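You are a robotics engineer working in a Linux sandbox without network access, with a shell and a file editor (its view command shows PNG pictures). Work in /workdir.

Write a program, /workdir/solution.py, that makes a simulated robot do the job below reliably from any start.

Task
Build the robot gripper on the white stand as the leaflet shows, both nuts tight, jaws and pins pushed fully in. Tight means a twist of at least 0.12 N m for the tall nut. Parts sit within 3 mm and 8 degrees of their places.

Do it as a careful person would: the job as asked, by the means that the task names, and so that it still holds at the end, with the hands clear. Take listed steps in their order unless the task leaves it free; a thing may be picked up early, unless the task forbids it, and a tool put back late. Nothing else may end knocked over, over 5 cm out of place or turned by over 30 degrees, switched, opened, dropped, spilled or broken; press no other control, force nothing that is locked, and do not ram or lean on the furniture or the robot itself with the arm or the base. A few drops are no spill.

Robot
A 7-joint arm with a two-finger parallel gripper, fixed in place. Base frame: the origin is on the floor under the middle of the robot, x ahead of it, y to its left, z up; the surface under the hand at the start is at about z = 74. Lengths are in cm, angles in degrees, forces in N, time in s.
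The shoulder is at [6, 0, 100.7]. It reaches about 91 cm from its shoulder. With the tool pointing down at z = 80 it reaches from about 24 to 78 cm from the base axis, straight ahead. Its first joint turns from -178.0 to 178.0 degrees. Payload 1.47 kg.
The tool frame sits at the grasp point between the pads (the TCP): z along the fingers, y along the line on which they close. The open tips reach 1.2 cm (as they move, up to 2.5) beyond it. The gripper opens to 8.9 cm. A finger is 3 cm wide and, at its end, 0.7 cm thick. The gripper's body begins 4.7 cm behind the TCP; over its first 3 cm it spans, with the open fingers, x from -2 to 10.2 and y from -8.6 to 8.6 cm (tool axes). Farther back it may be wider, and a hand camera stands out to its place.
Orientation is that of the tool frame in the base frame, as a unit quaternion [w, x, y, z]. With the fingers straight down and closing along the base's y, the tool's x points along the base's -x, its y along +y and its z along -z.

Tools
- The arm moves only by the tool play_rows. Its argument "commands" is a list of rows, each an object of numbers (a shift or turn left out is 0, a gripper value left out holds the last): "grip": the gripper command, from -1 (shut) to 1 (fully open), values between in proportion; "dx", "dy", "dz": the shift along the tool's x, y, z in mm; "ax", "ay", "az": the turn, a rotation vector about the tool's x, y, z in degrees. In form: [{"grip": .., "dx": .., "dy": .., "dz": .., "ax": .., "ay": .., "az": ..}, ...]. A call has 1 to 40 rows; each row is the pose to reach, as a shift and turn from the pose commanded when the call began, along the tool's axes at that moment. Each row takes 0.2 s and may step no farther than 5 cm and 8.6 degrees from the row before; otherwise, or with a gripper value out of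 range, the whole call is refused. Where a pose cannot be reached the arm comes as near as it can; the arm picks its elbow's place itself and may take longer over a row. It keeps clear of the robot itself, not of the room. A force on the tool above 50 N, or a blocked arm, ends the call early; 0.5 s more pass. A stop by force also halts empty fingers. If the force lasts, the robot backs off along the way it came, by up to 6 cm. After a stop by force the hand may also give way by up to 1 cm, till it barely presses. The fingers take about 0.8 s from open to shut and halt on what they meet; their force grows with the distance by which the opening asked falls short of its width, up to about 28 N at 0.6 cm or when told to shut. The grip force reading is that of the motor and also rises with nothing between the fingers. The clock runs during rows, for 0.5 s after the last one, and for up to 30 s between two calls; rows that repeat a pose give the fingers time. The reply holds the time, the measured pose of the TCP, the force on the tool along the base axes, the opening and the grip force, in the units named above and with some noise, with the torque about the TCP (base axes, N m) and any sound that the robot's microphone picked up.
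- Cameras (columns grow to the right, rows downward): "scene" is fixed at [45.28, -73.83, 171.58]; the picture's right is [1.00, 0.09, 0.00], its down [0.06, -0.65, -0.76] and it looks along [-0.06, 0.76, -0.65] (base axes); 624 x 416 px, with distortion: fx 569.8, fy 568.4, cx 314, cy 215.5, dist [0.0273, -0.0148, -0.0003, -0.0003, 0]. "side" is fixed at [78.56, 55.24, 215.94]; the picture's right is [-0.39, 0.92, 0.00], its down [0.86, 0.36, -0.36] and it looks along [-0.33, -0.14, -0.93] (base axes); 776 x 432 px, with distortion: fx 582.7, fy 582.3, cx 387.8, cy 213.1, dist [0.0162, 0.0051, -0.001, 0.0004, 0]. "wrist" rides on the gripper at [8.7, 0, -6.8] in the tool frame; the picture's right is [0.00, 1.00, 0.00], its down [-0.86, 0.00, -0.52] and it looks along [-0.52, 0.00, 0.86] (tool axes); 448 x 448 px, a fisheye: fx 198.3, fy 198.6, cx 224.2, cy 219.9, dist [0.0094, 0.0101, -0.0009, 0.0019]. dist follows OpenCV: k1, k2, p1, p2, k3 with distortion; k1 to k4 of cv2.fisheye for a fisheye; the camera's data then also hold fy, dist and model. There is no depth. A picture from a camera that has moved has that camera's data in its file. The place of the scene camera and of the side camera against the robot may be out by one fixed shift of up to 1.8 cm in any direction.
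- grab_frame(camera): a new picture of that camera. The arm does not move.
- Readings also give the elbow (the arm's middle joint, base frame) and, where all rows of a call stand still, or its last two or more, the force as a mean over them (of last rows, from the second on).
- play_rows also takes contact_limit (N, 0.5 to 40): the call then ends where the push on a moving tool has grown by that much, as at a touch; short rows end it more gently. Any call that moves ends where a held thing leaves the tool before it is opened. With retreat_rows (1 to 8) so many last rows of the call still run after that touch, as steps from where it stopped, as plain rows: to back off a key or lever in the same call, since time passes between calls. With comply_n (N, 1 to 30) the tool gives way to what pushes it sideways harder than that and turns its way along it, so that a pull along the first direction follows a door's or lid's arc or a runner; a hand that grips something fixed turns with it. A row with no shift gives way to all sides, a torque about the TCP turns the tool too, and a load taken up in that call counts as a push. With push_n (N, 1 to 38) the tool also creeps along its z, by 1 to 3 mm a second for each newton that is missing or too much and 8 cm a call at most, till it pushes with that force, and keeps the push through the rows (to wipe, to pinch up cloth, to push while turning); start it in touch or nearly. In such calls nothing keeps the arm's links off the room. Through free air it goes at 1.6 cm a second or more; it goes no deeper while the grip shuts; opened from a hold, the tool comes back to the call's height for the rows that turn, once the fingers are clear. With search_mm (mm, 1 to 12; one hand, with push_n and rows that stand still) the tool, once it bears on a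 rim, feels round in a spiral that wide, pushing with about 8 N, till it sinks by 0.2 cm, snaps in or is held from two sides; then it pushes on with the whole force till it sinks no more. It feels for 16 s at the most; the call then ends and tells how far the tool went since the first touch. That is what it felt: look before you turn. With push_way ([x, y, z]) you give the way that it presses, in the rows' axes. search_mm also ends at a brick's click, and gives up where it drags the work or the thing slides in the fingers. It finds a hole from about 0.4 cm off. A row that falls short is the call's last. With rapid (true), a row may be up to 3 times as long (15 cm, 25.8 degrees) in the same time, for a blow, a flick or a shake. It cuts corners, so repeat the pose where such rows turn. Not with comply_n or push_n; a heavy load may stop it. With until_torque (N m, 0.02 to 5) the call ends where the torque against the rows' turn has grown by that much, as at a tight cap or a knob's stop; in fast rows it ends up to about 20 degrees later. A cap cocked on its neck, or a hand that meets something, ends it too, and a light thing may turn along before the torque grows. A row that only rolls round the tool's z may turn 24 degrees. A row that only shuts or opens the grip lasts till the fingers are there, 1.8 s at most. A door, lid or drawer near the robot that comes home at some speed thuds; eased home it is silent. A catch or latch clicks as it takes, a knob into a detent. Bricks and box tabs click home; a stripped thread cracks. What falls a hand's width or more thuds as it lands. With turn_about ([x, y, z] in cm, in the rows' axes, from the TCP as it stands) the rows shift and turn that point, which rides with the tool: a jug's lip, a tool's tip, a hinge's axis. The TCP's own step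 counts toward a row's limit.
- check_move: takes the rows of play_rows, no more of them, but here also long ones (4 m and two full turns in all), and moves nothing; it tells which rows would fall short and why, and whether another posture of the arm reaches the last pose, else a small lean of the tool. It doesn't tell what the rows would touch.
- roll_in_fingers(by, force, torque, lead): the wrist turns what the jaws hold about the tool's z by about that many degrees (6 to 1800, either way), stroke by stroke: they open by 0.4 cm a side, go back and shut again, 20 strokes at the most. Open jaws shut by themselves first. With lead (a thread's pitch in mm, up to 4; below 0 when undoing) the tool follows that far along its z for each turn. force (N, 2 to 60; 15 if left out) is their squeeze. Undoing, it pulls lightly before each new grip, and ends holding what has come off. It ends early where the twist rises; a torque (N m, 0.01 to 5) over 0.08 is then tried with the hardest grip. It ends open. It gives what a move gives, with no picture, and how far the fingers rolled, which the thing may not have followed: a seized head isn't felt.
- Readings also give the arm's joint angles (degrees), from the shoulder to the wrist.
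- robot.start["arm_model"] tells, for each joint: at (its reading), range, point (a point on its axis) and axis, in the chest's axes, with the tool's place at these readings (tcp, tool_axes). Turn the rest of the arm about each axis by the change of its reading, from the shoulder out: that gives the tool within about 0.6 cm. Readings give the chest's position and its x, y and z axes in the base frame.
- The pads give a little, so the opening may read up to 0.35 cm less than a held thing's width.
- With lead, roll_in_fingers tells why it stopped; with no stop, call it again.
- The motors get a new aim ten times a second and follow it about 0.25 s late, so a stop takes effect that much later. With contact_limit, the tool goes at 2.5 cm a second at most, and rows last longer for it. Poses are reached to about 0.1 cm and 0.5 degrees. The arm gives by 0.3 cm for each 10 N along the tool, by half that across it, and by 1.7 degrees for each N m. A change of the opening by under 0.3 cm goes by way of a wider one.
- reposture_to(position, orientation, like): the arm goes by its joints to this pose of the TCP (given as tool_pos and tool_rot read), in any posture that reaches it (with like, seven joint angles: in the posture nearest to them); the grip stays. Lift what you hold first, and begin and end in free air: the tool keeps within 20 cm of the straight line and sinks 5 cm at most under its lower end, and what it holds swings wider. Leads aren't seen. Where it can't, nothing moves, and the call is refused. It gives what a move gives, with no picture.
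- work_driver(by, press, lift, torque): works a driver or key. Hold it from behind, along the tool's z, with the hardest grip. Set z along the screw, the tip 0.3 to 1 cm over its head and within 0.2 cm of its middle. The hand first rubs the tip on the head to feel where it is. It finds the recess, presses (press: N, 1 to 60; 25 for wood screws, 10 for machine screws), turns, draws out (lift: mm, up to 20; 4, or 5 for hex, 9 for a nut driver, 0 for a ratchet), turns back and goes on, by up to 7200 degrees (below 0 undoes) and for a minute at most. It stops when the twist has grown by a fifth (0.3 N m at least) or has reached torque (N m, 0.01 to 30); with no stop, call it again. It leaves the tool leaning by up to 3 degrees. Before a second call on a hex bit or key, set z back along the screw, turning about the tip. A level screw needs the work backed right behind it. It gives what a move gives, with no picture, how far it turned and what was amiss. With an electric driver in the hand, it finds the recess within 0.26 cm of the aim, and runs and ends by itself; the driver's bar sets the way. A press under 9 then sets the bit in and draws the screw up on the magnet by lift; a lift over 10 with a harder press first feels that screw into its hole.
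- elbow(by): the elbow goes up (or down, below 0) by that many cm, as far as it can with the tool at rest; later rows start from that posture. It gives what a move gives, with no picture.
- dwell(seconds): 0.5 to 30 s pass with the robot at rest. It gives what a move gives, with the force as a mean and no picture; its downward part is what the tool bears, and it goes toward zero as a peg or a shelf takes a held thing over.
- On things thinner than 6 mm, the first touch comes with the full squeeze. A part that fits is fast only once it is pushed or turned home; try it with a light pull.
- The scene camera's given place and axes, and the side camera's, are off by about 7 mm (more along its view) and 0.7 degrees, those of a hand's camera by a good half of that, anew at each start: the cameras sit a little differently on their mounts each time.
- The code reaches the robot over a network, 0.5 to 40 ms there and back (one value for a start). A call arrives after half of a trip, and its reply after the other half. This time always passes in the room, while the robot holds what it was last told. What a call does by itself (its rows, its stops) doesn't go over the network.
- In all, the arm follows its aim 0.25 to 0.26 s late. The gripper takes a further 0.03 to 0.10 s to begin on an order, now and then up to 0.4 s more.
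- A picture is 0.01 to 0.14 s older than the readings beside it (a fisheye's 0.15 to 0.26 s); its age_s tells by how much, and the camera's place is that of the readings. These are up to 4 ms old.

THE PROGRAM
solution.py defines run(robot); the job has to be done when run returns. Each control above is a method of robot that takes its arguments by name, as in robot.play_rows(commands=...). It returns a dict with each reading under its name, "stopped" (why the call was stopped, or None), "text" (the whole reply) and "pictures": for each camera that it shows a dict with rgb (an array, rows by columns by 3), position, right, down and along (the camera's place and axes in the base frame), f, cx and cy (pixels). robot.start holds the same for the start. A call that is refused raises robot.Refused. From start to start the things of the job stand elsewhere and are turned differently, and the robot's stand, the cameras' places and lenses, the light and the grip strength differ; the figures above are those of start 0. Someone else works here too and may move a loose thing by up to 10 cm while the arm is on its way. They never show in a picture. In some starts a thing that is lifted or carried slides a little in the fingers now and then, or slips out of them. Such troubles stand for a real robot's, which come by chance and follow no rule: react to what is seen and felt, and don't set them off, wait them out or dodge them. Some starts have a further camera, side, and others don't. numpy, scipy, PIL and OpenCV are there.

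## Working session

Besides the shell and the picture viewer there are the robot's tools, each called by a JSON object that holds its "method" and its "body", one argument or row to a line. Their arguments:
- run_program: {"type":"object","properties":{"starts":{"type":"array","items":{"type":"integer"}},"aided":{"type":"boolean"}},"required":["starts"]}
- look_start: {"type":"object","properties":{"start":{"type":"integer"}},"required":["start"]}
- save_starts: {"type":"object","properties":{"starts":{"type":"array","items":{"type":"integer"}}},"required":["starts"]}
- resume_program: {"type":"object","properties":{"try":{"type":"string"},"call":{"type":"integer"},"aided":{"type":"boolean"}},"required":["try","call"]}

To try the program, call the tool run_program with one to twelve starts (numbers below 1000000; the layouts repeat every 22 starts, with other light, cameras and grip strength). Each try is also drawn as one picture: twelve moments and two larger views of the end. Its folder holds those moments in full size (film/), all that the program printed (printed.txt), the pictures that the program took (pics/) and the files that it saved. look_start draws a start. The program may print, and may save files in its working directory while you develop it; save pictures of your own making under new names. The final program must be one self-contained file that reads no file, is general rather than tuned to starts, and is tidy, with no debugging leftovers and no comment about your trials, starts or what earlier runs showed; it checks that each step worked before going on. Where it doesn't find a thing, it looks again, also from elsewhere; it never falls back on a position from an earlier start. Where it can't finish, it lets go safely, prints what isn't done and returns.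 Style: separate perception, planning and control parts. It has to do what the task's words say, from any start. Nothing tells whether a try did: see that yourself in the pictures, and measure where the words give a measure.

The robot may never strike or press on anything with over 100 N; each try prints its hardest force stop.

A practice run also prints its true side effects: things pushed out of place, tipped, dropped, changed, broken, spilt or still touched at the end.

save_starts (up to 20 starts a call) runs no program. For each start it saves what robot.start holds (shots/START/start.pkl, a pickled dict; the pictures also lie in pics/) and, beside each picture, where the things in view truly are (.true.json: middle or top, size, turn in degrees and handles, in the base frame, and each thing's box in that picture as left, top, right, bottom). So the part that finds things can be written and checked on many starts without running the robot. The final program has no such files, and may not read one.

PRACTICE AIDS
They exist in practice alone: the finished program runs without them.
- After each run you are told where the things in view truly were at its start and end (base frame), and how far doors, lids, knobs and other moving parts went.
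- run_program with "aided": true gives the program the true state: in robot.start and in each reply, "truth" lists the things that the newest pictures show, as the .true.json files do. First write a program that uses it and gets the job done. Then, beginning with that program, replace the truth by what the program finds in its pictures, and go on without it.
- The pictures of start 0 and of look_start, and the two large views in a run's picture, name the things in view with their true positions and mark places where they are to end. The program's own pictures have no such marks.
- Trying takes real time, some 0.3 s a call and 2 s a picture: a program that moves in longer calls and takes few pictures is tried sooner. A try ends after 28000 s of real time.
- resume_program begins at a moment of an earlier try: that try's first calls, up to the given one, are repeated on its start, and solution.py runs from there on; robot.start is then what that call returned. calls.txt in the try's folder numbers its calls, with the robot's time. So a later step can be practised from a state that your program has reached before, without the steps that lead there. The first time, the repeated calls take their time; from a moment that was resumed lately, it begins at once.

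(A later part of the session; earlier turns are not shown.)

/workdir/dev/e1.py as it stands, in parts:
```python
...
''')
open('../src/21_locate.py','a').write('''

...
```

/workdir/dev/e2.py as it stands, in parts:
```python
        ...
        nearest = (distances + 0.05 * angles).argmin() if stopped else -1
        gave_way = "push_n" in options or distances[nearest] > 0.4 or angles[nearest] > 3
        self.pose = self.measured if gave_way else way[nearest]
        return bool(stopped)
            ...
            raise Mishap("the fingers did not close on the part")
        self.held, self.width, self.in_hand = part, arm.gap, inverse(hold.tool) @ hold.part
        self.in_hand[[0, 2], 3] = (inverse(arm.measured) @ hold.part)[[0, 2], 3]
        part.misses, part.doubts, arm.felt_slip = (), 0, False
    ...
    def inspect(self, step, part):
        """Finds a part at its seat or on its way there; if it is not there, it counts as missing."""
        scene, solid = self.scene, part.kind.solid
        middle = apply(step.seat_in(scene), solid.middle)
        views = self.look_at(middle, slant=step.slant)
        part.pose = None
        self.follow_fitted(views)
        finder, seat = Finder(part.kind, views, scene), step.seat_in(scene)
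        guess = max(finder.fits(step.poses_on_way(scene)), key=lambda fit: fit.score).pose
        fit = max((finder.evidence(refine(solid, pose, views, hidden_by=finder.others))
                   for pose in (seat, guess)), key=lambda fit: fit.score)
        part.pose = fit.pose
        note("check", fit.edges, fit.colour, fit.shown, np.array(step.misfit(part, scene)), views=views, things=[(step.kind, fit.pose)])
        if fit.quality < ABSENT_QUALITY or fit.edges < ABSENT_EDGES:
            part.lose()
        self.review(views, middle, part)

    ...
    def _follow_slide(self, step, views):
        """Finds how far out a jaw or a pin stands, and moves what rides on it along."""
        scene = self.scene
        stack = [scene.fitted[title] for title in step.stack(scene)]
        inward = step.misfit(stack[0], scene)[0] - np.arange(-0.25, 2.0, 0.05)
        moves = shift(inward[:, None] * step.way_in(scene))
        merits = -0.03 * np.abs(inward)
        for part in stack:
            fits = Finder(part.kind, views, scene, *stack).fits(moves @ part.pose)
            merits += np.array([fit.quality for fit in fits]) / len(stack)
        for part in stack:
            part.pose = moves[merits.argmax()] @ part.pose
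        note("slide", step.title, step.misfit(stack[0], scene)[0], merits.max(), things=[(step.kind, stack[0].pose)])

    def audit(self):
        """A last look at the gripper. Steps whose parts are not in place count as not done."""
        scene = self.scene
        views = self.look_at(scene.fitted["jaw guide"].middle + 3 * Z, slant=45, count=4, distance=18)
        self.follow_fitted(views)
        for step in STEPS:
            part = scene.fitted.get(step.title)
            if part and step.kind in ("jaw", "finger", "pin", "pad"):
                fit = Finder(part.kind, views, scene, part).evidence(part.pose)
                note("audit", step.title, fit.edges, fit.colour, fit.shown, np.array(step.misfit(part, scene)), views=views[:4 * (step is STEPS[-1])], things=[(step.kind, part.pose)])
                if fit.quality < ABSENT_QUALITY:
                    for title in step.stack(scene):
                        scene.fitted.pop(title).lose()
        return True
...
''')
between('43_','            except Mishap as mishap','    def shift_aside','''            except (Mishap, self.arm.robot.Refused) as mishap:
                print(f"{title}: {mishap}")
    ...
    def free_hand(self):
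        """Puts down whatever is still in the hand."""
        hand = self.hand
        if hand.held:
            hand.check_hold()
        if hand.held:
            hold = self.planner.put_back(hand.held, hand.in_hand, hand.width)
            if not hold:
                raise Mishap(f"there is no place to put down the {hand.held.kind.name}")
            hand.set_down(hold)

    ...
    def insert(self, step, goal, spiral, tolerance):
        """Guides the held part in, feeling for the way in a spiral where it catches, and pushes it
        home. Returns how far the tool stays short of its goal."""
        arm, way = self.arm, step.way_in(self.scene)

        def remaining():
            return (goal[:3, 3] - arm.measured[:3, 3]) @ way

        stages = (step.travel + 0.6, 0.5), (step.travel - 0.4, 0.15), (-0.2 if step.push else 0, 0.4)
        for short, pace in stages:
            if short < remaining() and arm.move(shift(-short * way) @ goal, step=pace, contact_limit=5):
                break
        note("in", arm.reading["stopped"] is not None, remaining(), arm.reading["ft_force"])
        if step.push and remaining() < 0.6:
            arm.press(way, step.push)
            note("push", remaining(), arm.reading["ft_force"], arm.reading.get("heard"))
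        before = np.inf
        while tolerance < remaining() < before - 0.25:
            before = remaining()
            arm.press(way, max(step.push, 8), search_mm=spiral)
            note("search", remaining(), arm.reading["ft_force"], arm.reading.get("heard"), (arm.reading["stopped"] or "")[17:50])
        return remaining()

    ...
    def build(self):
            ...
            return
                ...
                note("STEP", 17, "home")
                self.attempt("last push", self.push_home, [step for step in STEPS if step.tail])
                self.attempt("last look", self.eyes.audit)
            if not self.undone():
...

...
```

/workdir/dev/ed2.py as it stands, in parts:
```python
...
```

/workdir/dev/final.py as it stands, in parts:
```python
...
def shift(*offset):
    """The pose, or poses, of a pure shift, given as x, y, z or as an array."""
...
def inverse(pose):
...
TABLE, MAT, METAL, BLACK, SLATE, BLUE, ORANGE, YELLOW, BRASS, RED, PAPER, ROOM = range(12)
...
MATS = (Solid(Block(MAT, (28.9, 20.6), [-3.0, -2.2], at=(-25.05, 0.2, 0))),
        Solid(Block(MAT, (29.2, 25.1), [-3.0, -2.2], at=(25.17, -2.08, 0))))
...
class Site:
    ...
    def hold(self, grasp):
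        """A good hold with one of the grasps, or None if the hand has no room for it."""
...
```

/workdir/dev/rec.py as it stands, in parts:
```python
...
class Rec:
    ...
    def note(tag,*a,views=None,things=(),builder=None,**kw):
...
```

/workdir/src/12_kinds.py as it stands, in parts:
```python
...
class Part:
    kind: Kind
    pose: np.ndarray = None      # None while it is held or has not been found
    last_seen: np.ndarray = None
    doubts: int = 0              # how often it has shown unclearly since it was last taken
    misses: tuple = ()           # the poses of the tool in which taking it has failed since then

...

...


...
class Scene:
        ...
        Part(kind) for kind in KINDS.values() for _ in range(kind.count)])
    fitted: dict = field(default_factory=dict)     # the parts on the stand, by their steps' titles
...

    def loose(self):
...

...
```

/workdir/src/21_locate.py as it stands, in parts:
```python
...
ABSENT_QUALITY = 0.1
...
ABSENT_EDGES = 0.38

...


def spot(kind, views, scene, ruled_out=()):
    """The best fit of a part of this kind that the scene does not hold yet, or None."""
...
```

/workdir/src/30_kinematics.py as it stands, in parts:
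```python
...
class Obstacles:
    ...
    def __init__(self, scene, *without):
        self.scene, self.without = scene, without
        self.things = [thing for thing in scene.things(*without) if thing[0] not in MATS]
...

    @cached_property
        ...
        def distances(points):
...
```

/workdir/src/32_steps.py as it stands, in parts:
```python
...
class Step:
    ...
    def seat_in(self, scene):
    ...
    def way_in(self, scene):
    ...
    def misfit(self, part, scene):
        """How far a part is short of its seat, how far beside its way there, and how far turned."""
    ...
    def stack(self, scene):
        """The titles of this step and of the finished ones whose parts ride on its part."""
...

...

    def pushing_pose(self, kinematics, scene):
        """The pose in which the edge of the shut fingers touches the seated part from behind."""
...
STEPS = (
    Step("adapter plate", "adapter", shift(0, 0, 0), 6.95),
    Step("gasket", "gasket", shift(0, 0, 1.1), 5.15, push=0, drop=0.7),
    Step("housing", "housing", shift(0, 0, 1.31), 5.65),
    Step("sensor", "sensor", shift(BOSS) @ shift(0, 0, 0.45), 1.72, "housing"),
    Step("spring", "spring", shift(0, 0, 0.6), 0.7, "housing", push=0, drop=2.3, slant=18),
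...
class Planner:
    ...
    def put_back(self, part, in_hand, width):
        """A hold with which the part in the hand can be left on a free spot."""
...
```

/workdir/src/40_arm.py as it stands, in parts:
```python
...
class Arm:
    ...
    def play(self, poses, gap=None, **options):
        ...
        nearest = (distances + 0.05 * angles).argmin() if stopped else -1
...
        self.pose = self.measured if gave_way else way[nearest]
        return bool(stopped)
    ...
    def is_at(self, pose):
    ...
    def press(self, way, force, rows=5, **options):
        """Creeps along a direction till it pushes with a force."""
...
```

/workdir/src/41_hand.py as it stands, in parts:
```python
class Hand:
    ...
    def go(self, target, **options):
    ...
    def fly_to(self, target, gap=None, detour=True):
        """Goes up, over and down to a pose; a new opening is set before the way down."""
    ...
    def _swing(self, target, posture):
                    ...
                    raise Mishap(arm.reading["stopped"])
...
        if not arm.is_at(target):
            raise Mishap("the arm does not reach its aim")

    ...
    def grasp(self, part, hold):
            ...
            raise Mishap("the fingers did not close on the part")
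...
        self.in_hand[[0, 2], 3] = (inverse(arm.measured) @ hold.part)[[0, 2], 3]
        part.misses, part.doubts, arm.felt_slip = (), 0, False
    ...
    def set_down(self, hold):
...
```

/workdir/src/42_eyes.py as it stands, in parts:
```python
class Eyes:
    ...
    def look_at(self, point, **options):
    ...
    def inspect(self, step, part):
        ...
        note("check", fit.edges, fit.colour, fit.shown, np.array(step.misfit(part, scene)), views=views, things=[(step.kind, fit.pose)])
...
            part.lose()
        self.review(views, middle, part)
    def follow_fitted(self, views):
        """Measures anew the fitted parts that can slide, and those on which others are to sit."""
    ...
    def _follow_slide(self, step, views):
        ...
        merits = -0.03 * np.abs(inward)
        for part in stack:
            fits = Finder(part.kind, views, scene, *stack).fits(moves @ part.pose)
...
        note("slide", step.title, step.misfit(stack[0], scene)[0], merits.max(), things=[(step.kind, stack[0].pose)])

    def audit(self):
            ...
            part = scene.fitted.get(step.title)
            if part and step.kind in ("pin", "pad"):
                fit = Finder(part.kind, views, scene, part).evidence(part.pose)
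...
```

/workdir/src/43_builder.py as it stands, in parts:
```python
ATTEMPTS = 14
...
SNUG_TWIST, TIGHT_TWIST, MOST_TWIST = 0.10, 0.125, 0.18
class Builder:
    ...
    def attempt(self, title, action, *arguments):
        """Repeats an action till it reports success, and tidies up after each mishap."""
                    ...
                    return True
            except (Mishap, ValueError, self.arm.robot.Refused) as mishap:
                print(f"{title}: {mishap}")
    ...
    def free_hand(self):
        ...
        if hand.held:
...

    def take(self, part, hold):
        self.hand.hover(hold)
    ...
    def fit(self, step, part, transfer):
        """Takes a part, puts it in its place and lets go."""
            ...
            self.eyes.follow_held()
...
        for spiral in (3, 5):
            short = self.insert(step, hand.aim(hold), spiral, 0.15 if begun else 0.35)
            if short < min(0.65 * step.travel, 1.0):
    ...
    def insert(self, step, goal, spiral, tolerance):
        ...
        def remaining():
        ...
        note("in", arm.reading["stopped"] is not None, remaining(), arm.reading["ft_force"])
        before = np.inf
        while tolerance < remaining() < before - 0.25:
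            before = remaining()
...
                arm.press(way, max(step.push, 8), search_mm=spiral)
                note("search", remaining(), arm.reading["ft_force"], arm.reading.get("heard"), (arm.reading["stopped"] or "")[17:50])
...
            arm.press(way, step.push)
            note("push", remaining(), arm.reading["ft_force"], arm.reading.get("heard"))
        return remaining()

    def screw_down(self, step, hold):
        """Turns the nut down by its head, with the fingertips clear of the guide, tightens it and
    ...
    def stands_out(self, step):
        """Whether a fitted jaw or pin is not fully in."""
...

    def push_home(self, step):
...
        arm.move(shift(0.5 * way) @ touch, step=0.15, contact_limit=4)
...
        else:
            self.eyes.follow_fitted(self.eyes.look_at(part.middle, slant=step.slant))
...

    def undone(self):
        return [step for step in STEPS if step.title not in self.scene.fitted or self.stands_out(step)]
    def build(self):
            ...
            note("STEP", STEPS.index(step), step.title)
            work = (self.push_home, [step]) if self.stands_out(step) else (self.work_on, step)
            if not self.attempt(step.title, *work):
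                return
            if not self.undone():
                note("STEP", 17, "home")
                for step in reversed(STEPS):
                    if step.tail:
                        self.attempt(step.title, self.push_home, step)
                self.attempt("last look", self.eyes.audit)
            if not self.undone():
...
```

```bash
cd /workdir; cat src/31_grasps.py; sed -n '/^59[01] /p;/^21[34] /p' runs/014_start4/rec.txt | cut -c1-420; grep -n "contact_limit': 5" runs/014_start4/rec.txt | sed -E 's/the force on the tool changed.*got//; s/\| tool_rot[^|]*//' | cut -c1-200 | head -40
```

```text
PAD_HALF_WIDTH = 1.5


@dataclass
class Grip:
    """Two opposite faces of a part: the ends, along one axis, of a box in the part's frame."""
    axis: int
    low: tuple
    high: tuple
    cost: float = 0.0


def round_grip(diameter, bottom, top, cost=0.0):
    return Grip(1, (0, -diameter / 2, bottom), (0, diameter / 2, top), cost)


def end_grip(length, x, y, middle=0.0):
    return Grip(2, (middle - x, -y, 0), (middle + x, y, length), 3)


GRIPS = {
    "adapter": [Grip(0, (-2.8, -2.9, 0), (2.8, 2.9, 1.0)),
                Grip(1, (-1.5, -4.2, 0), (1.5, 4.2, 1.0), 3)],
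    "gasket": [Grip(0, (-2.4, -3.3, 0), (2.4, 3.3, 0.2)),
               Grip(1, (-1.8, -3.9, 0), (1.8, 3.9, 0.2), 1.5)],
    "housing": [Grip(0, (-2.4, -3.3, 0), (2.4, 3.3, 3.6)),
                Grip(1, (-1.8, -3.9, 0), (1.8, 3.9, 3.6), 1), end_grip(3.6, 2.4, 3.9)],
    "sensor": [round_grip(1.48, 1.9, 4.15), round_grip(1.0, 0.1, 1.9, 3), end_grip(4.38, 0.3, 0.3)],
    "spring": [round_grip(3.0, 0, 1.55), end_grip(1.55, 1.1, 1.1)],
    "piston": [round_grip(1.18, 1.0, 3.25), round_grip(3.18, 0.15, 0.9, 2), end_grip(3.4, 0.3, 0.3)],
    "guide": [Grip(1, (-4.3, -1.58, 0.6), (4.3, 1.58, 1.9)),
              Grip(1, (-1.8, -3.9, 0), (1.8, 3.9, 0.6), 1),
              Grip(1, (2.4, -1.58, 0), (5.6, 1.58, 0.6), 2),
              Grip(0, (-2.4, 1.6, 0), (2.4, 3.3, 0.6), 3)],
    "nut": [round_grip(1.6, 1.2, 2.52), end_grip(2.6, 0.4, 0.4)],
    "jaw": [Grip(1, (-1.7, -1.1, 1.35), (1.7, 1.1, 2.25)),
            Grip(0, (-1.7, -1.1, 0), (1.7, 1.1, 2.25), 1),
            *(Grip(axis, (-0.6, -0.6, 2.25), (0.6, 0.6, 3.8), 1) for axis in (0, 1)),
            end_grip(4.0, 0.45, 0.45)],
    "finger": [Grip(1, (-1.1, -1.05, 0), (0.2, 1.05, 4.6)),
               Grip(0, (-1.1, -1.05, 0), (1.1, 1.05, 2.6), 0.5), end_grip(6.3, 0.25, 0.55, -0.45)],
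    "pin": [round_grip(1.38, 2.5, 3.95), round_grip(0.45, 0.15, 2.5, 3), end_grip(4.1, 0.2, 0.2)],
    "pad": [Grip(axis, (-1.2, -1.1, 0), (0.8, 1.1, 2.0), float(axis != 1)) for axis in range(3)]}


@lru_cache(maxsize=2)
def grasps(kind):
    """The ways to hold a part: tool poses in its frame, widths held and costs."""
    poses, widths, costs = map(np.concatenate, zip(*(
        grasps_by(kind.solid, grip, pitch) for grip in GRIPS[kind.name]
        for pitch in range(0, 1 if (kind.symmetry, grip.axis) == (ROUND, 2) else 360, 15))))
    poses = np.vstack([poses, poses @ turn(180 * Z)]).astype(np.float32)
    return poses, np.tile(widths, 2), np.tile(costs - costs.min(), 2)


def grasps_by(solid, grip, pitch):
    """The grasps by one grip that come from one direction. A grasp is the cheaper, the farther
    the pads reach over the faces and the nearer they hold to the part's middle."""
    low, high = np.array(grip.low), np.array(grip.high)
    width, centre = (high - low)[grip.axis], (low + high) / 2
    base = frame(np.eye(3)[grip.axis], -X if grip.axis == 2 else -Z, centre) @ turn(pitch * Y)
    face = lattice(*(np.linspace(a, b, 1 + 14 * (b > a and i != grip.axis))
                     for i, (a, b) in enumerate(zip(low, high)))).reshape(-1, 3)
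    x, _, z = apply(inverse(base), face).T
    depths = np.r_[np.arange(z.max(), z.min() + 0.15, -max(0.15, np.ptp(z) / 11)), z.max() + (0.3, 0.55)]
    offset, depth = lattice(np.arange(-6, 7) * 0.4, depths).reshape(-1, 2).T
    inside = np.minimum(PAD_HALF_WIDTH - np.abs(x - offset[:, None]), depth[:, None] - z)
    shares = (inside > 0.02) / np.maximum((inside > 0.02).sum(1, keepdims=True), 1)
    spread = np.sqrt(np.abs(shares @ (x * x + z * z) - (shares @ x) ** 2 - (shares @ z) ** 2))
    bite = inside.max(1)
    costs = (grip.cost + 0.6 / np.clip(bite, 0.05, 1.3) + 0.2 / np.clip(spread, 0.02, 0.8)
             + 0.3 * np.abs(shares @ x) + 0.25 * np.abs(offset) + 0.1 * (depth - shares @ z))
    origins = offset[:, None] * X + (depth - tip_reach(width))[:, None] * Z
    good = (bite >= min(0.27, solid.high[2] - 0.01)) & (spread > 0.13)
    points = apply(inverse(base), solid.points[:700])
    points[:, 1] = np.abs(points[:, 1])
    points = points[(points[:, 1] > width / 2 + 0.05) | (points[:, 2] < origins[:, 2].max() - 4)]
    for gap in (width, min(width + 1.2, OPEN_GAP)):
        for box in hand_boxes(gap)[[0, 2, 6]]:
            good[good] = box_distance(points - origins[good, None], *box).min(1, initial=1) > 0.15
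    return base @ shift(origins[good]), np.full(good.sum(), width), costs[good]


def equivalents(kind, pose):
    """The poses in which a part fills the same space. For a round part, the first has a level y."""
    if kind.symmetry == ROUND and abs(pose[2, 2]) < 0.9999:
        pose = frame(unit(np.cross(Z, pose[:3, 2])), pose[:3, 2], pose[:3, 3])
    return pose @ turn(np.linspace(0, 360, kind.symmetry or 24, endpoint=False)[:, None] * Z)


STEEPEST_LEAN = 62
BACK_OFF = 3.5
LEAST_ROOM = 0.05


@dataclass
class Hold:
    """The hand at a part: the poses of both, the width held and the opening to come or go with."""
    part: np.ndarray
    tool: np.ndarray
    width: float
    opening: float
    cost: float


class Site:
    """A place where a part is taken or left, in any one of some poses. With the part the hand
    moves along a way (a vector that points away); without it, along its fingers."""

    def __init__(self, kinematics, obstacles, kind, poses, way=4 * Z, steepest=STEEPEST_LEAN,
                 choices=None, misses=()):
        self.kinematics, self.obstacles, self.poses, self.way = kinematics, obstacles, poses, way
        self.misses = misses
        self.grasps, self.widths, self.grasp_costs = choices or grasps(kind)
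        self.holds = {}
        leans = np.degrees(np.arccos(np.clip(-self.grasps[:, :3, 2] @ poses[:, 2, :3].T, -1, 1)))
        self.costs = np.full(leans.shape, np.inf)
        for width in np.unique(self.widths):
            pairs = np.argwhere((leans <= steepest) & (self.widths == width)[:, None])
            for first in range(0, len(pairs), 2000):
                grasp, pose = pairs[first:first + 2000].T
                self.costs[grasp, pose] = self._rough_costs(poses[pose] @ self.grasps[grasp], width)
        self.costs += (leans / 40) ** 2 + leans / 60

    def _rough_costs(self, tools, width):
        """What reach, the things under the fingertips and earlier misses add to the cost."""
        sides = width / 2 + np.array([0.1, 0.65])
        tips = lattice(np.linspace(-1.55, 1.55, 7), np.r_[sides, -sides], [tip_reach(width)])
        tips = apply(tools, tips.reshape(-1, 3))
        heights = (tips[..., 2] - self.obstacles.skyline(tips)).min(1)
        costs = np.where(heights > -0.03, 6 * np.maximum(0.2 - heights, 0), np.inf)
        costs[np.isfinite(costs)] += self.kinematics.postures(tools[np.isfinite(costs)])[1]
        for miss in self.misses:
            apart = inverse(miss) @ tools
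            costs += 4 * apart[:, 1, 1] ** 4 * apart[:, 2, 2] ** 16 * np.exp(-(apart[:, :3, 3] ** 2).sum(1))
        return costs

    def hold(self, grasp):
        """A good hold with one of the grasps, or None if the hand has no room for it."""
        if grasp not in self.holds:
            holds = []
            for pose in np.argsort(self.costs[grasp]):
                least = min([hold.cost for hold in holds], default=np.inf)
                if self.costs[grasp, pose] + 0.15 * len(holds) >= least:
                    break
                holds += filter(None, [self._fit_hand(grasp, pose)])
            self.holds[grasp] = min(holds, key=lambda hold: hold.cost, default=None)
        return self.holds[grasp]

    def is_open(self):
        """Whether the hand has room for any grasp."""
        return plan_transfer(self, self) is not None

    def _fit_hand(self, grasp, pose):
        tool, width = self.poses[pose] @ self.grasps[grasp], self.widths[grasp]
        shut = AMPLE_ROOM
        for share in np.linspace(0, 1, 3):
            shut = min(shut, self.obstacles.clearance(shift(share * self.way) @ tool, width))
            if shut < LEAST_ROOM:
                return None
        prices = []
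        for opening in np.unique(np.minimum(width + np.array([0.5, 0.8, 1.3]), OPEN_GAP))[::-1]:
            room = min(shut, self.obstacles.clearance(tool, opening, BACK_OFF))
            if room >= LEAST_ROOM:
                prices.append((0.12 / room + 0.35 / (opening - width) - 0.56, opening))
            if room == shut:
                break
        if not prices:
            return None
        price, opening = min(prices)
        behind = tool @ shift(-BACK_OFF * Z)
        ends = np.array([shift(self.way) @ tool, behind, raised(tool, TABLE_Z + 20)])
        if (np.isinf(self.kinematics.postures(ends)[1]).any()
                or any(self.obstacles.clearance(shift(up * Z) @ behind, opening) < LEAST_ROOM for up in (2, 5))):
            return None
        return Hold(self.poses[pose], tool, width, opening, self.costs[grasp, pose] + price)


@dataclass
class Transfer:
    take: Hold
    leave: Hold
    cost: float


def plan_transfer(source, target, limit=np.inf):
    """The cheapest way to bring a part from one site to another in one grasp, or None."""
    bounds = source.grasp_costs + source.costs.min(1) + target.costs.min(1)
    best, slack = None, 0.0
    for grasp in np.argsort(bounds)[:400]:
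        if bounds[grasp] + slack >= limit:
            break
        if (take := source.hold(grasp)) and (leave := target.hold(grasp)):
            cost = source.grasp_costs[grasp] + take.cost + leave.cost
            slack += 0.05
            if cost < limit:
                best, limit = Transfer(take, leave, cost), cost
    return best


def free_spots(kinematics, scene, part, count):
    """Level places with room all round, within easy reach and away from the table's edge."""
    spots = apply(scene.stand, lattice(np.arange(-40, 41, 1.5), np.arange(-10, 12, 1.5), [0]).reshape(-1, 3))
    patch = lattice(*[np.linspace(-1, 1, 15) * (part.kind.solid.reach + 0.7)] * 2, [0]).reshape(-1, 3)
    heights = scene.ground(spots[:, None] + rotate(scene.stand, patch), -2)
    spots[:, 2] = heights.max(1)
    spots = spots[np.ptp(heights, axis=1) < 0.05]
    room = np.min([solid.distance(apply(inverse(pose), spots + Z)) - 4 * (solid in (STAND, LEAFLET))
                   for solid, pose in scene.things(part) if solid not in MATS], axis=0)
    reach = np.linalg.norm((spots - kinematics.shoulder)[:, :2], axis=1)
    merits = (np.minimum(room - part.kind.solid.reach, 5) - ((reach - 51) / 9) ** 2
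              - 0.01 * np.linalg.norm(spots - scene.stand[:3, 3], axis=1))
    for _ in range(count):
        spot = spots[merits.argmax()]
        merits[np.linalg.norm(spots - spot, axis=1) < 8] = -np.inf
        yield spot


def settled(kind, pose, scene):
    """The pose, lowered till the part touches the ground."""
    points = apply(pose, kind.solid.points)
    return shift(0, 0, -(points[:, 2] - scene.ground(points)).min()) @ pose


def resting_poses(kind, rest, spot, stand):
    """Poses of a part that lies on a spot with one direction up, turned in all ways."""
    attitude = turn(swing(rest, Z)) @ shift(-kind.solid.middle)
    attitude = shift(0, 0, -apply(attitude, kind.solid.points)[:, 2].min()) @ attitude
    yaws = rotation_vector(stand)[2] + np.arange(0, 360, 30)
    poses = shift(spot) @ turn(yaws[:, None] * Z) @ attitude
    if abs(rest[2]) == 1:
        return poses
    spins = np.linspace(0, 360, kind.symmetry or 8, endpoint=False)
    return (poses[:, None] @ turn(spins[:, None] * Z)).reshape(-1, 4, 4)
590 grab_frame {'camera': 'wrist'} =>  
591 play_rows {'commands': 3, 'contact_limit': 5} => stopped in row 3: the force on the tool changed by as much as was asked; the commanded pose now lies on the row's line, as far along as the tool got clock: 1265.4 | tool_pos: [46.83, 33.63, 86.59] | tool_rot: [0.0, 0.384, 0.923, 0.0] | ft_force: [0.3, -0.8, -1.0] | torque: [-0.06, -0.05, 0.02] | finger_gap: 2.19 | grip_force: 28.0 | joint angles: [16.3, 19.4, 25.2,
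54:429 play_rows {'commands': 7, 'contact_limit': 5} =>  clock: 838.7 | tool_pos: [39.58, 36.76, 86.74] | ft_force: [0.6, -0.1, -0.1] | torque: [-0.02, 0.03, -0.01] | finger_gap: 2.88 | grip_force: 0.
72:447 play_rows {'commands': 8, 'contact_limit': 5} =>  clock: 863.5 | tool_pos: [39.55, 36.8, 86.75] | ft_force: [-0.5, -0.5, -0.1] | torque: [-0.03, 0.02, 0.0] | finger_gap: 2.96 | grip_force: 0.0 
133:508 play_rows {'commands': 7, 'contact_limit': 5} =>  clock: 974.4 | tool_pos: [70.34, 6.52, 77.52] | ft_force: [0.8, -0.3, -1.6] | torque: [-0.01, -0.02, 0.0] | finger_gap: 2.89 | grip_force: 0.0
140:515 play_rows {'commands': 3, 'contact_limit': 5} =>  clock: 987.5 | tool_pos: [43.8, 40.95, 87.98] | ft_force: [0.4, 0.4, 1.0] | torque: [-0.02, 0.03, 0.01] | finger_gap: 1.64 | grip_force: 27.5 
141:516 play_rows {'commands': 7, 'contact_limit': 5} =>  clock: 989.4 | tool_pos: [43.83, 40.9, 86.98] | ft_force: [0.4, 0.3, 0.0] | torque: [-0.02, 0.0, 0.02] | finger_gap: 1.64 | grip_force: 27.3 |
142:517 play_rows {'commands': 2, 'contact_limit': 5} => stopped in row 2: 
209:584 play_rows {'commands': 7, 'contact_limit': 5} =>  clock: 1253.1 | tool_pos: [45.14, 26.46, 78.86] | ft_force: [0.3, 0.2, -0.8] | torque: [0.0, 0.02, 0.02] | finger_gap: 3.45 | grip_force: 0.0 
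216:591 play_rows {'commands': 3, 'contact_limit': 5} => stopped in row 3: 
251:626 play_rows {'commands': 7, 'contact_limit': 5} =>  clock: 1317.7 | tool_pos: [32.12, 29.54, 78.19] | ft_force: [-1.1, -0.2, -0.6] | torque: [0.01, -0.01, 0.02] | finger_gap: 3.51 | grip_force: 
258:633 play_rows {'commands': 3, 'contact_limit': 5} => stopped in row 3: 
289:664 play_rows {'commands': 8, 'contact_limit': 5} =>  clock: 1378.3 | tool_pos: [46.26, 11.02, 78.96] | ft_force: [-0.1, 1.0, 0.3] | torque: [0.03, 0.0, 0.0] | finger_gap: 3.43 | grip_force: 0.0 |
296:671 play_rows {'commands': 3, 'contact_limit': 5} =>  clock: 1390.4 | tool_pos: [43.17, 37.5, 92.12] | ft_force: [0.0, 0.3, -0.9] | torque: [-0.03, 0.01, -0.01] | finger_gap: 2.06 | grip_force: 28
297:672 play_rows {'commands': 7, 'contact_limit': 5} =>  clock: 1392.3 | tool_pos: [43.16, 37.46, 91.08] | ft_force: [-0.4, 0.6, -1.7] | torque: [0.02, 0.03, 0.0] | finger_gap: 2.06 | grip_force: 28.
298:673 play_rows {'commands': 4, 'contact_limit': 5} =>  clock: 1393.7 | tool_pos: [43.15, 37.47, 89.8] | ft_force: [-0.6, -1.1, 3.1] | torque: [-0.06, 0.0, 0.0] | finger_gap: 2.06 | grip_force: 28.3
330:705 play_rows {'commands': 8, 'contact_limit': 5} =>  clock: 1434.9 | tool_pos: [51.85, 3.79, 79.08] | ft_force: [0.3, 0.4, -0.2] | torque: [-0.01, -0.02, 0.0] | finger_gap: 3.4 | grip_force: 0.1 
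337:712 play_rows {'commands': 3, 'contact_limit': 5} =>  clock: 1449.0 | tool_pos: [40.49, 40.09, 92.25] | ft_force: [0.0, 0.3, -1.3] | torque: [-0.01, 0.03, -0.02] | finger_gap: 2.13 | grip_force: 2
338:713 play_rows {'commands': 7, 'contact_limit': 5} =>  clock: 1450.9 | tool_pos: [40.46, 40.02, 91.31] | ft_force: [0.5, 0.9, -1.7] | torque: [0.0, 0.01, 0.0] | finger_gap: 2.13 | grip_force: 28.0 
339:714 play_rows {'commands': 4, 'contact_limit': 5} => stopped in row 4: 
371:746 play_rows {'commands': 7, 'contact_limit': 5} =>  clock: 1494.2 | tool_pos: [54.23, 22.37, 77.49] | ft_force: [-0.5, -0.2, 0.0] | torque: [0.02, -0.02, -0.01] | finger_gap: 2.68 | grip_force: 
377:752 play_rows {'commands': 3, 'contact_limit': 5} =>  clock: 1503.5 | tool_pos: [39.56, 32.53, 87.59] | ft_force: [-0.9, -0.5, -0.1] | torque: [-0.04, 0.02, 0.02] | finger_gap: 1.39 | grip_force: 
378:753 play_rows {'commands': 7, 'contact_limit': 5} => stopped in row 7: 
459:834 play_rows {'commands': 8, 'contact_limit': 5} =>  clock: 1635.3 | tool_pos: [57.08, 12.73, 77.44] | ft_force: [0.2, 0.7, -0.4] | torque: [0.01, 0.01, 0.03] | finger_gap: 2.67 | grip_force: 0.1
467:842 play_rows {'commands': 3, 'contact_limit': 5} =>  clock: 1651.9 | tool_pos: [35.51, 36.58, 87.62] | ft_force: [-0.6, 0.0, 0.8] | torque: [0.02, 0.01, 0.03] | finger_gap: 1.39 | grip_force: 27.
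468:843 play_rows {'commands': 7, 'contact_limit': 5} => stopped in row 7: 
505:880 play_rows {'commands': 7, 'contact_limit': 5} =>  clock: 1705.9 | tool_pos: [73.17, 12.74, 77.91] | ft_force: [0.9, 0.3, -0.1] | torque: [-0.02, 0.0, -0.03] | finger_gap: 3.28 | grip_force: 0.
512:887 play_rows {'commands': 3, 'contact_limit': 5} =>  clock: 1720.2 | tool_pos: [43.57, 38.43, 94.91] | ft_force: [1.3, -0.3, 0.4] | torque: [0.01, -0.02, -0.04] | finger_gap: 1.96 | grip_force: 2
513:888 play_rows {'commands': 7, 'contact_limit': 5} =>  clock: 1722.1 | tool_pos: [43.65, 38.39, 93.92] | ft_force: [0.2, 0.5, -0.9] | torque: [0.01, 0.02, 0.01] | finger_gap: 1.96 | grip_force: 27.
514:889 play_rows {'commands': 4, 'contact_limit': 5} => stopped in row 4: 
543:918 play_rows {'commands': 8, 'contact_limit': 5} =>  clock: 1764.0 | tool_pos: [59.55, 1.52, 77.91] | ft_force: [-0.3, -1.0, 0.4] | torque: [0.0, -0.01, -0.02] | finger_gap: 3.51 | grip_force: 0.
551:926 play_rows {'commands': 3, 'contact_limit': 5} =>  clock: 1780.7 | tool_pos: [40.51, 40.07, 94.88] | ft_force: [0.0, -0.6, -0.6] | torque: [0.01, -0.02, -0.03] | finger_gap: 2.22 | grip_force: 
552:927 play_rows {'commands': 7, 'contact_limit': 5} =>  clock: 1782.6 | tool_pos: [40.5, 40.16, 94.0] | ft_force: [0.2, -1.3, 3.8] | torque: [-0.04, 0.05, 0.02] | finger_gap: 2.22 | grip_force: 28.0
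553:928 play_rows {'commands': 4, 'contact_limit': 5} => stopped in row 4: 
```

```bash
cd /workdir/dev; cat ed.py; cat > e_.py <<'E'
def rep(f,a,b):
    f='/workdir/src/'+f;s=open(f).read();assert s.count(a)==1,(f,a,s.count(a));open(f,'w').write(s.replace(a,b))
def btw(f,a,b,c):
    f='/workdir/src/'+f;s=open(f).read();i=s.index(a);j=s.index(b,i) if b else len(s);open(f,'w').write(s[:i]+c+s[j:])
rep('12_kinds.py','''by their steps' titles
''','''by their steps' titles
    reserved: dict = field(default_factory=dict)   # solid and pose for each seat that may be filled
''')
rep('30_kinematics.py','''if thing[0] not in MATS]
''','''if thing[0] not in MATS]
        self.things += scene.reserved.values()
''')
rep('40_arm.py','''        gave_way = "push_n" in options or distances[nearest] > 0.4 or angles[nearest] > 3
''','''        gave_way = ("push_n" in options or "now the measured" in (stopped or "")
                    or distances[nearest] > 0.4 or angles[nearest] > 3)
''')
rep('41_hand.py','''it is held
''','''it is held
        self.origin = None        # the hold with which it was taken
''')
rep('41_hand.py','''        self.held, self.width, self.in_hand = part, arm.gap, inverse(hold.tool) @ hold.part
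''','''        self.held, self.width, self.origin = part, arm.gap, hold
        self.in_hand = inverse(hold.tool) @ hold.part
''')
rep('41_hand.py','''        if not arm.is_at(target):
            raise''','''        if np.linalg.norm(arm.reading["ft_force"]) > 10:
            self.go(shift(5 * Z) @ arm.pose)
        if not arm.is_at(target):
            raise''')
rep('32_steps.py','''    def pushing_pose(self''','''    def slide(self, scene, inward):
        """Takes account of the fitted part having slid along its way, with what rides on it."""
        move = shift(inward * self.way_in(scene))
        for title in self.stack(scene):
            scene.fitted[title].pose = move @ scene.fitted[title].pose

    def pushing_pose(self''')
rep('42_eyes.py','''        for part in stack:
            part.pose = moves[merits.argmax()] @ part.pose
''','''        step.slide(scene, inward[merits.argmax()])
''')
rep('42_eyes.py','''            merits += np.array([fit.quality for fit in fits]) / len(stack)
''','''            merits += np.array([presence(part.kind, fit) for fit in fits]) / len(stack)
''')
rep('42_eyes.py','''        if fit.quality < ABSENT_QUALITY or fit.edges < ABSENT_EDGES:
''','''        if presence(part.kind, fit) < ABSENT_QUALITY or fit.edges < ABSENT_EDGES:
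''')
rep('42_eyes.py','''("jaw", "finger", "pin", "pad")''','''("pin", "pad")''')
rep('21_locate.py','''def spot(kind''','''def presence(kind, fit):
    """How plainly a part shows on the stand. Bare metal mirrors the parts round it there, so that
    its colour tells nothing."""
    return fit.edges if kind.material == METAL else fit.quality


def spot(kind''')
f='43_builder.py'
rep(f,"FULLY_IN = 0.2","FULLY_IN = 0.25")
rep(f,"except (Mishap, self.arm.robot.Refused)","except (Mishap, ValueError, self.arm.robot.Refused)")
btw(f,"            hold = self.planner.put_back","    def take",'''            hand.set_down(self.planner.put_back(hand.held, hand.in_hand, hand.width) or hand.origin)

''')
rep(f,'''        for spiral in (3, 5):
''','''        self.scene.reserved[step.title] = part.kind.solid, step.seat_in(self.scene)
        for spiral in (3, 5):
''')
btw(f,"        if step.push and remaining() < 0.6:","    def screw_down",'''        before = np.inf
        while tolerance < remaining() < before - 0.25:
            before = remaining()
            arm.press(way, 8 if before > 0.6 else max(step.push, 8))
            note("press", remaining(), arm.reading["ft_force"], arm.reading.get("heard"))
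            if remaining() > max(tolerance, before - 0.3):
                arm.press(way, max(step.push, 8), search_mm=spiral)
                note("search", remaining(), arm.reading["ft_force"], arm.reading.get("heard"), (arm.reading["stopped"] or "")[17:50])
        if step.push and remaining() <= tolerance:
            arm.press(way, step.push)
            note("push", remaining(), arm.reading["ft_force"], arm.reading.get("heard"))
        return remaining()

''')
btw(f,"    def push_home","    def undone",'''    def push_home(self, step):
        """Pushes a fitted jaw or pin with the shut fingers. Returns whether it is felt, or else
        seen, to be at its stop."""
        arm, scene, part = self.arm, self.scene, self.scene.fitted[step.title]
        touch, way = step.pushing_pose(self.kinematics, scene), step.way_in(scene)
        short = step.misfit(part, scene)[0]
        self.hand.fly_to(shift(-(max(short, 0) + 1.0) * way) @ touch, gap=0)
        arm.move(shift(0.5 * way) @ touch, step=0.15, contact_limit=4)
        arm.press(way, 12)
        depth = (arm.measured - touch)[:3, 3] @ way
        note("home", step.title, depth, arm.reading["ft_force"])
        self.hand.go(shift(-1.0 * way) @ arm.pose, step=0.5)
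        if -0.1 < depth < 0.5:
            step.slide(scene, short)
        else:
            self.eyes.follow_fitted(self.eyes.look_at(part.middle, slant=step.slant))
        return not self.stands_out(step)

''')
rep(f,'''                self.attempt("last push", self.push_home, [step for step in STEPS if step.tail])
''','''                for step in reversed(STEPS):
                    if step.tail:
                        self.attempt(step.title, self.push_home, step)
''')
E
python3 e_.py; head -4 e_.py > ed2.py; rm e_.py; cd ..; ./build.sh dev "cap=3000"; python3 -c "import ast;ast.parse(open('dev/final.py').read())"; python3 -m pyflakes dev/final.py 2>&1 | head; free -m | head -2
```

```text
def sub(f,a,b,n=1):
    f='/workdir/src/'+f if not f.startswith('/') else f
    import glob
    f=glob.glob(f+'*')[0]
    s=open(f).read();assert s.count(a)>=1,(f,a);assert n==0 or s.count(a)==n,(f,a,s.count(a));open(f,'w').write(s.replace(a,b))
def between(f,a,b,new):
    import glob;f=glob.glob('/workdir/src/'+f+'*')[0];s=open(f).read();i=s.index(a);j=s.index(b,i) if b else len(s);open(f,'w').write(s[:i]+new+s[j:])
python3.13: No module named pyflakes
               total        used        free      shared  buff/cache   available
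Mem:            3984         272        3774          13         124        3712
```

```bash
cd /workdir/dev; cat > e_.py <<'E'
from ed2 import *
rep('43_builder.py','''            work = (self.push_home, [step]) if self.stands_out(step) else (self.work_on, step)
            if not self.attempt(step.title, *work):
''','''            if not self.attempt(step.title, self.push_home if self.stands_out(step) else self.work_on, step):
''')
E
python3 e_.py; cd ..; ./build.sh dev "cap=3000"; cat solution.py
```

```text
import sys
sys.path.insert(0,'/workdir/dev')
import rec
def run(robot):
    rec.main(robot,cap=3000)
```

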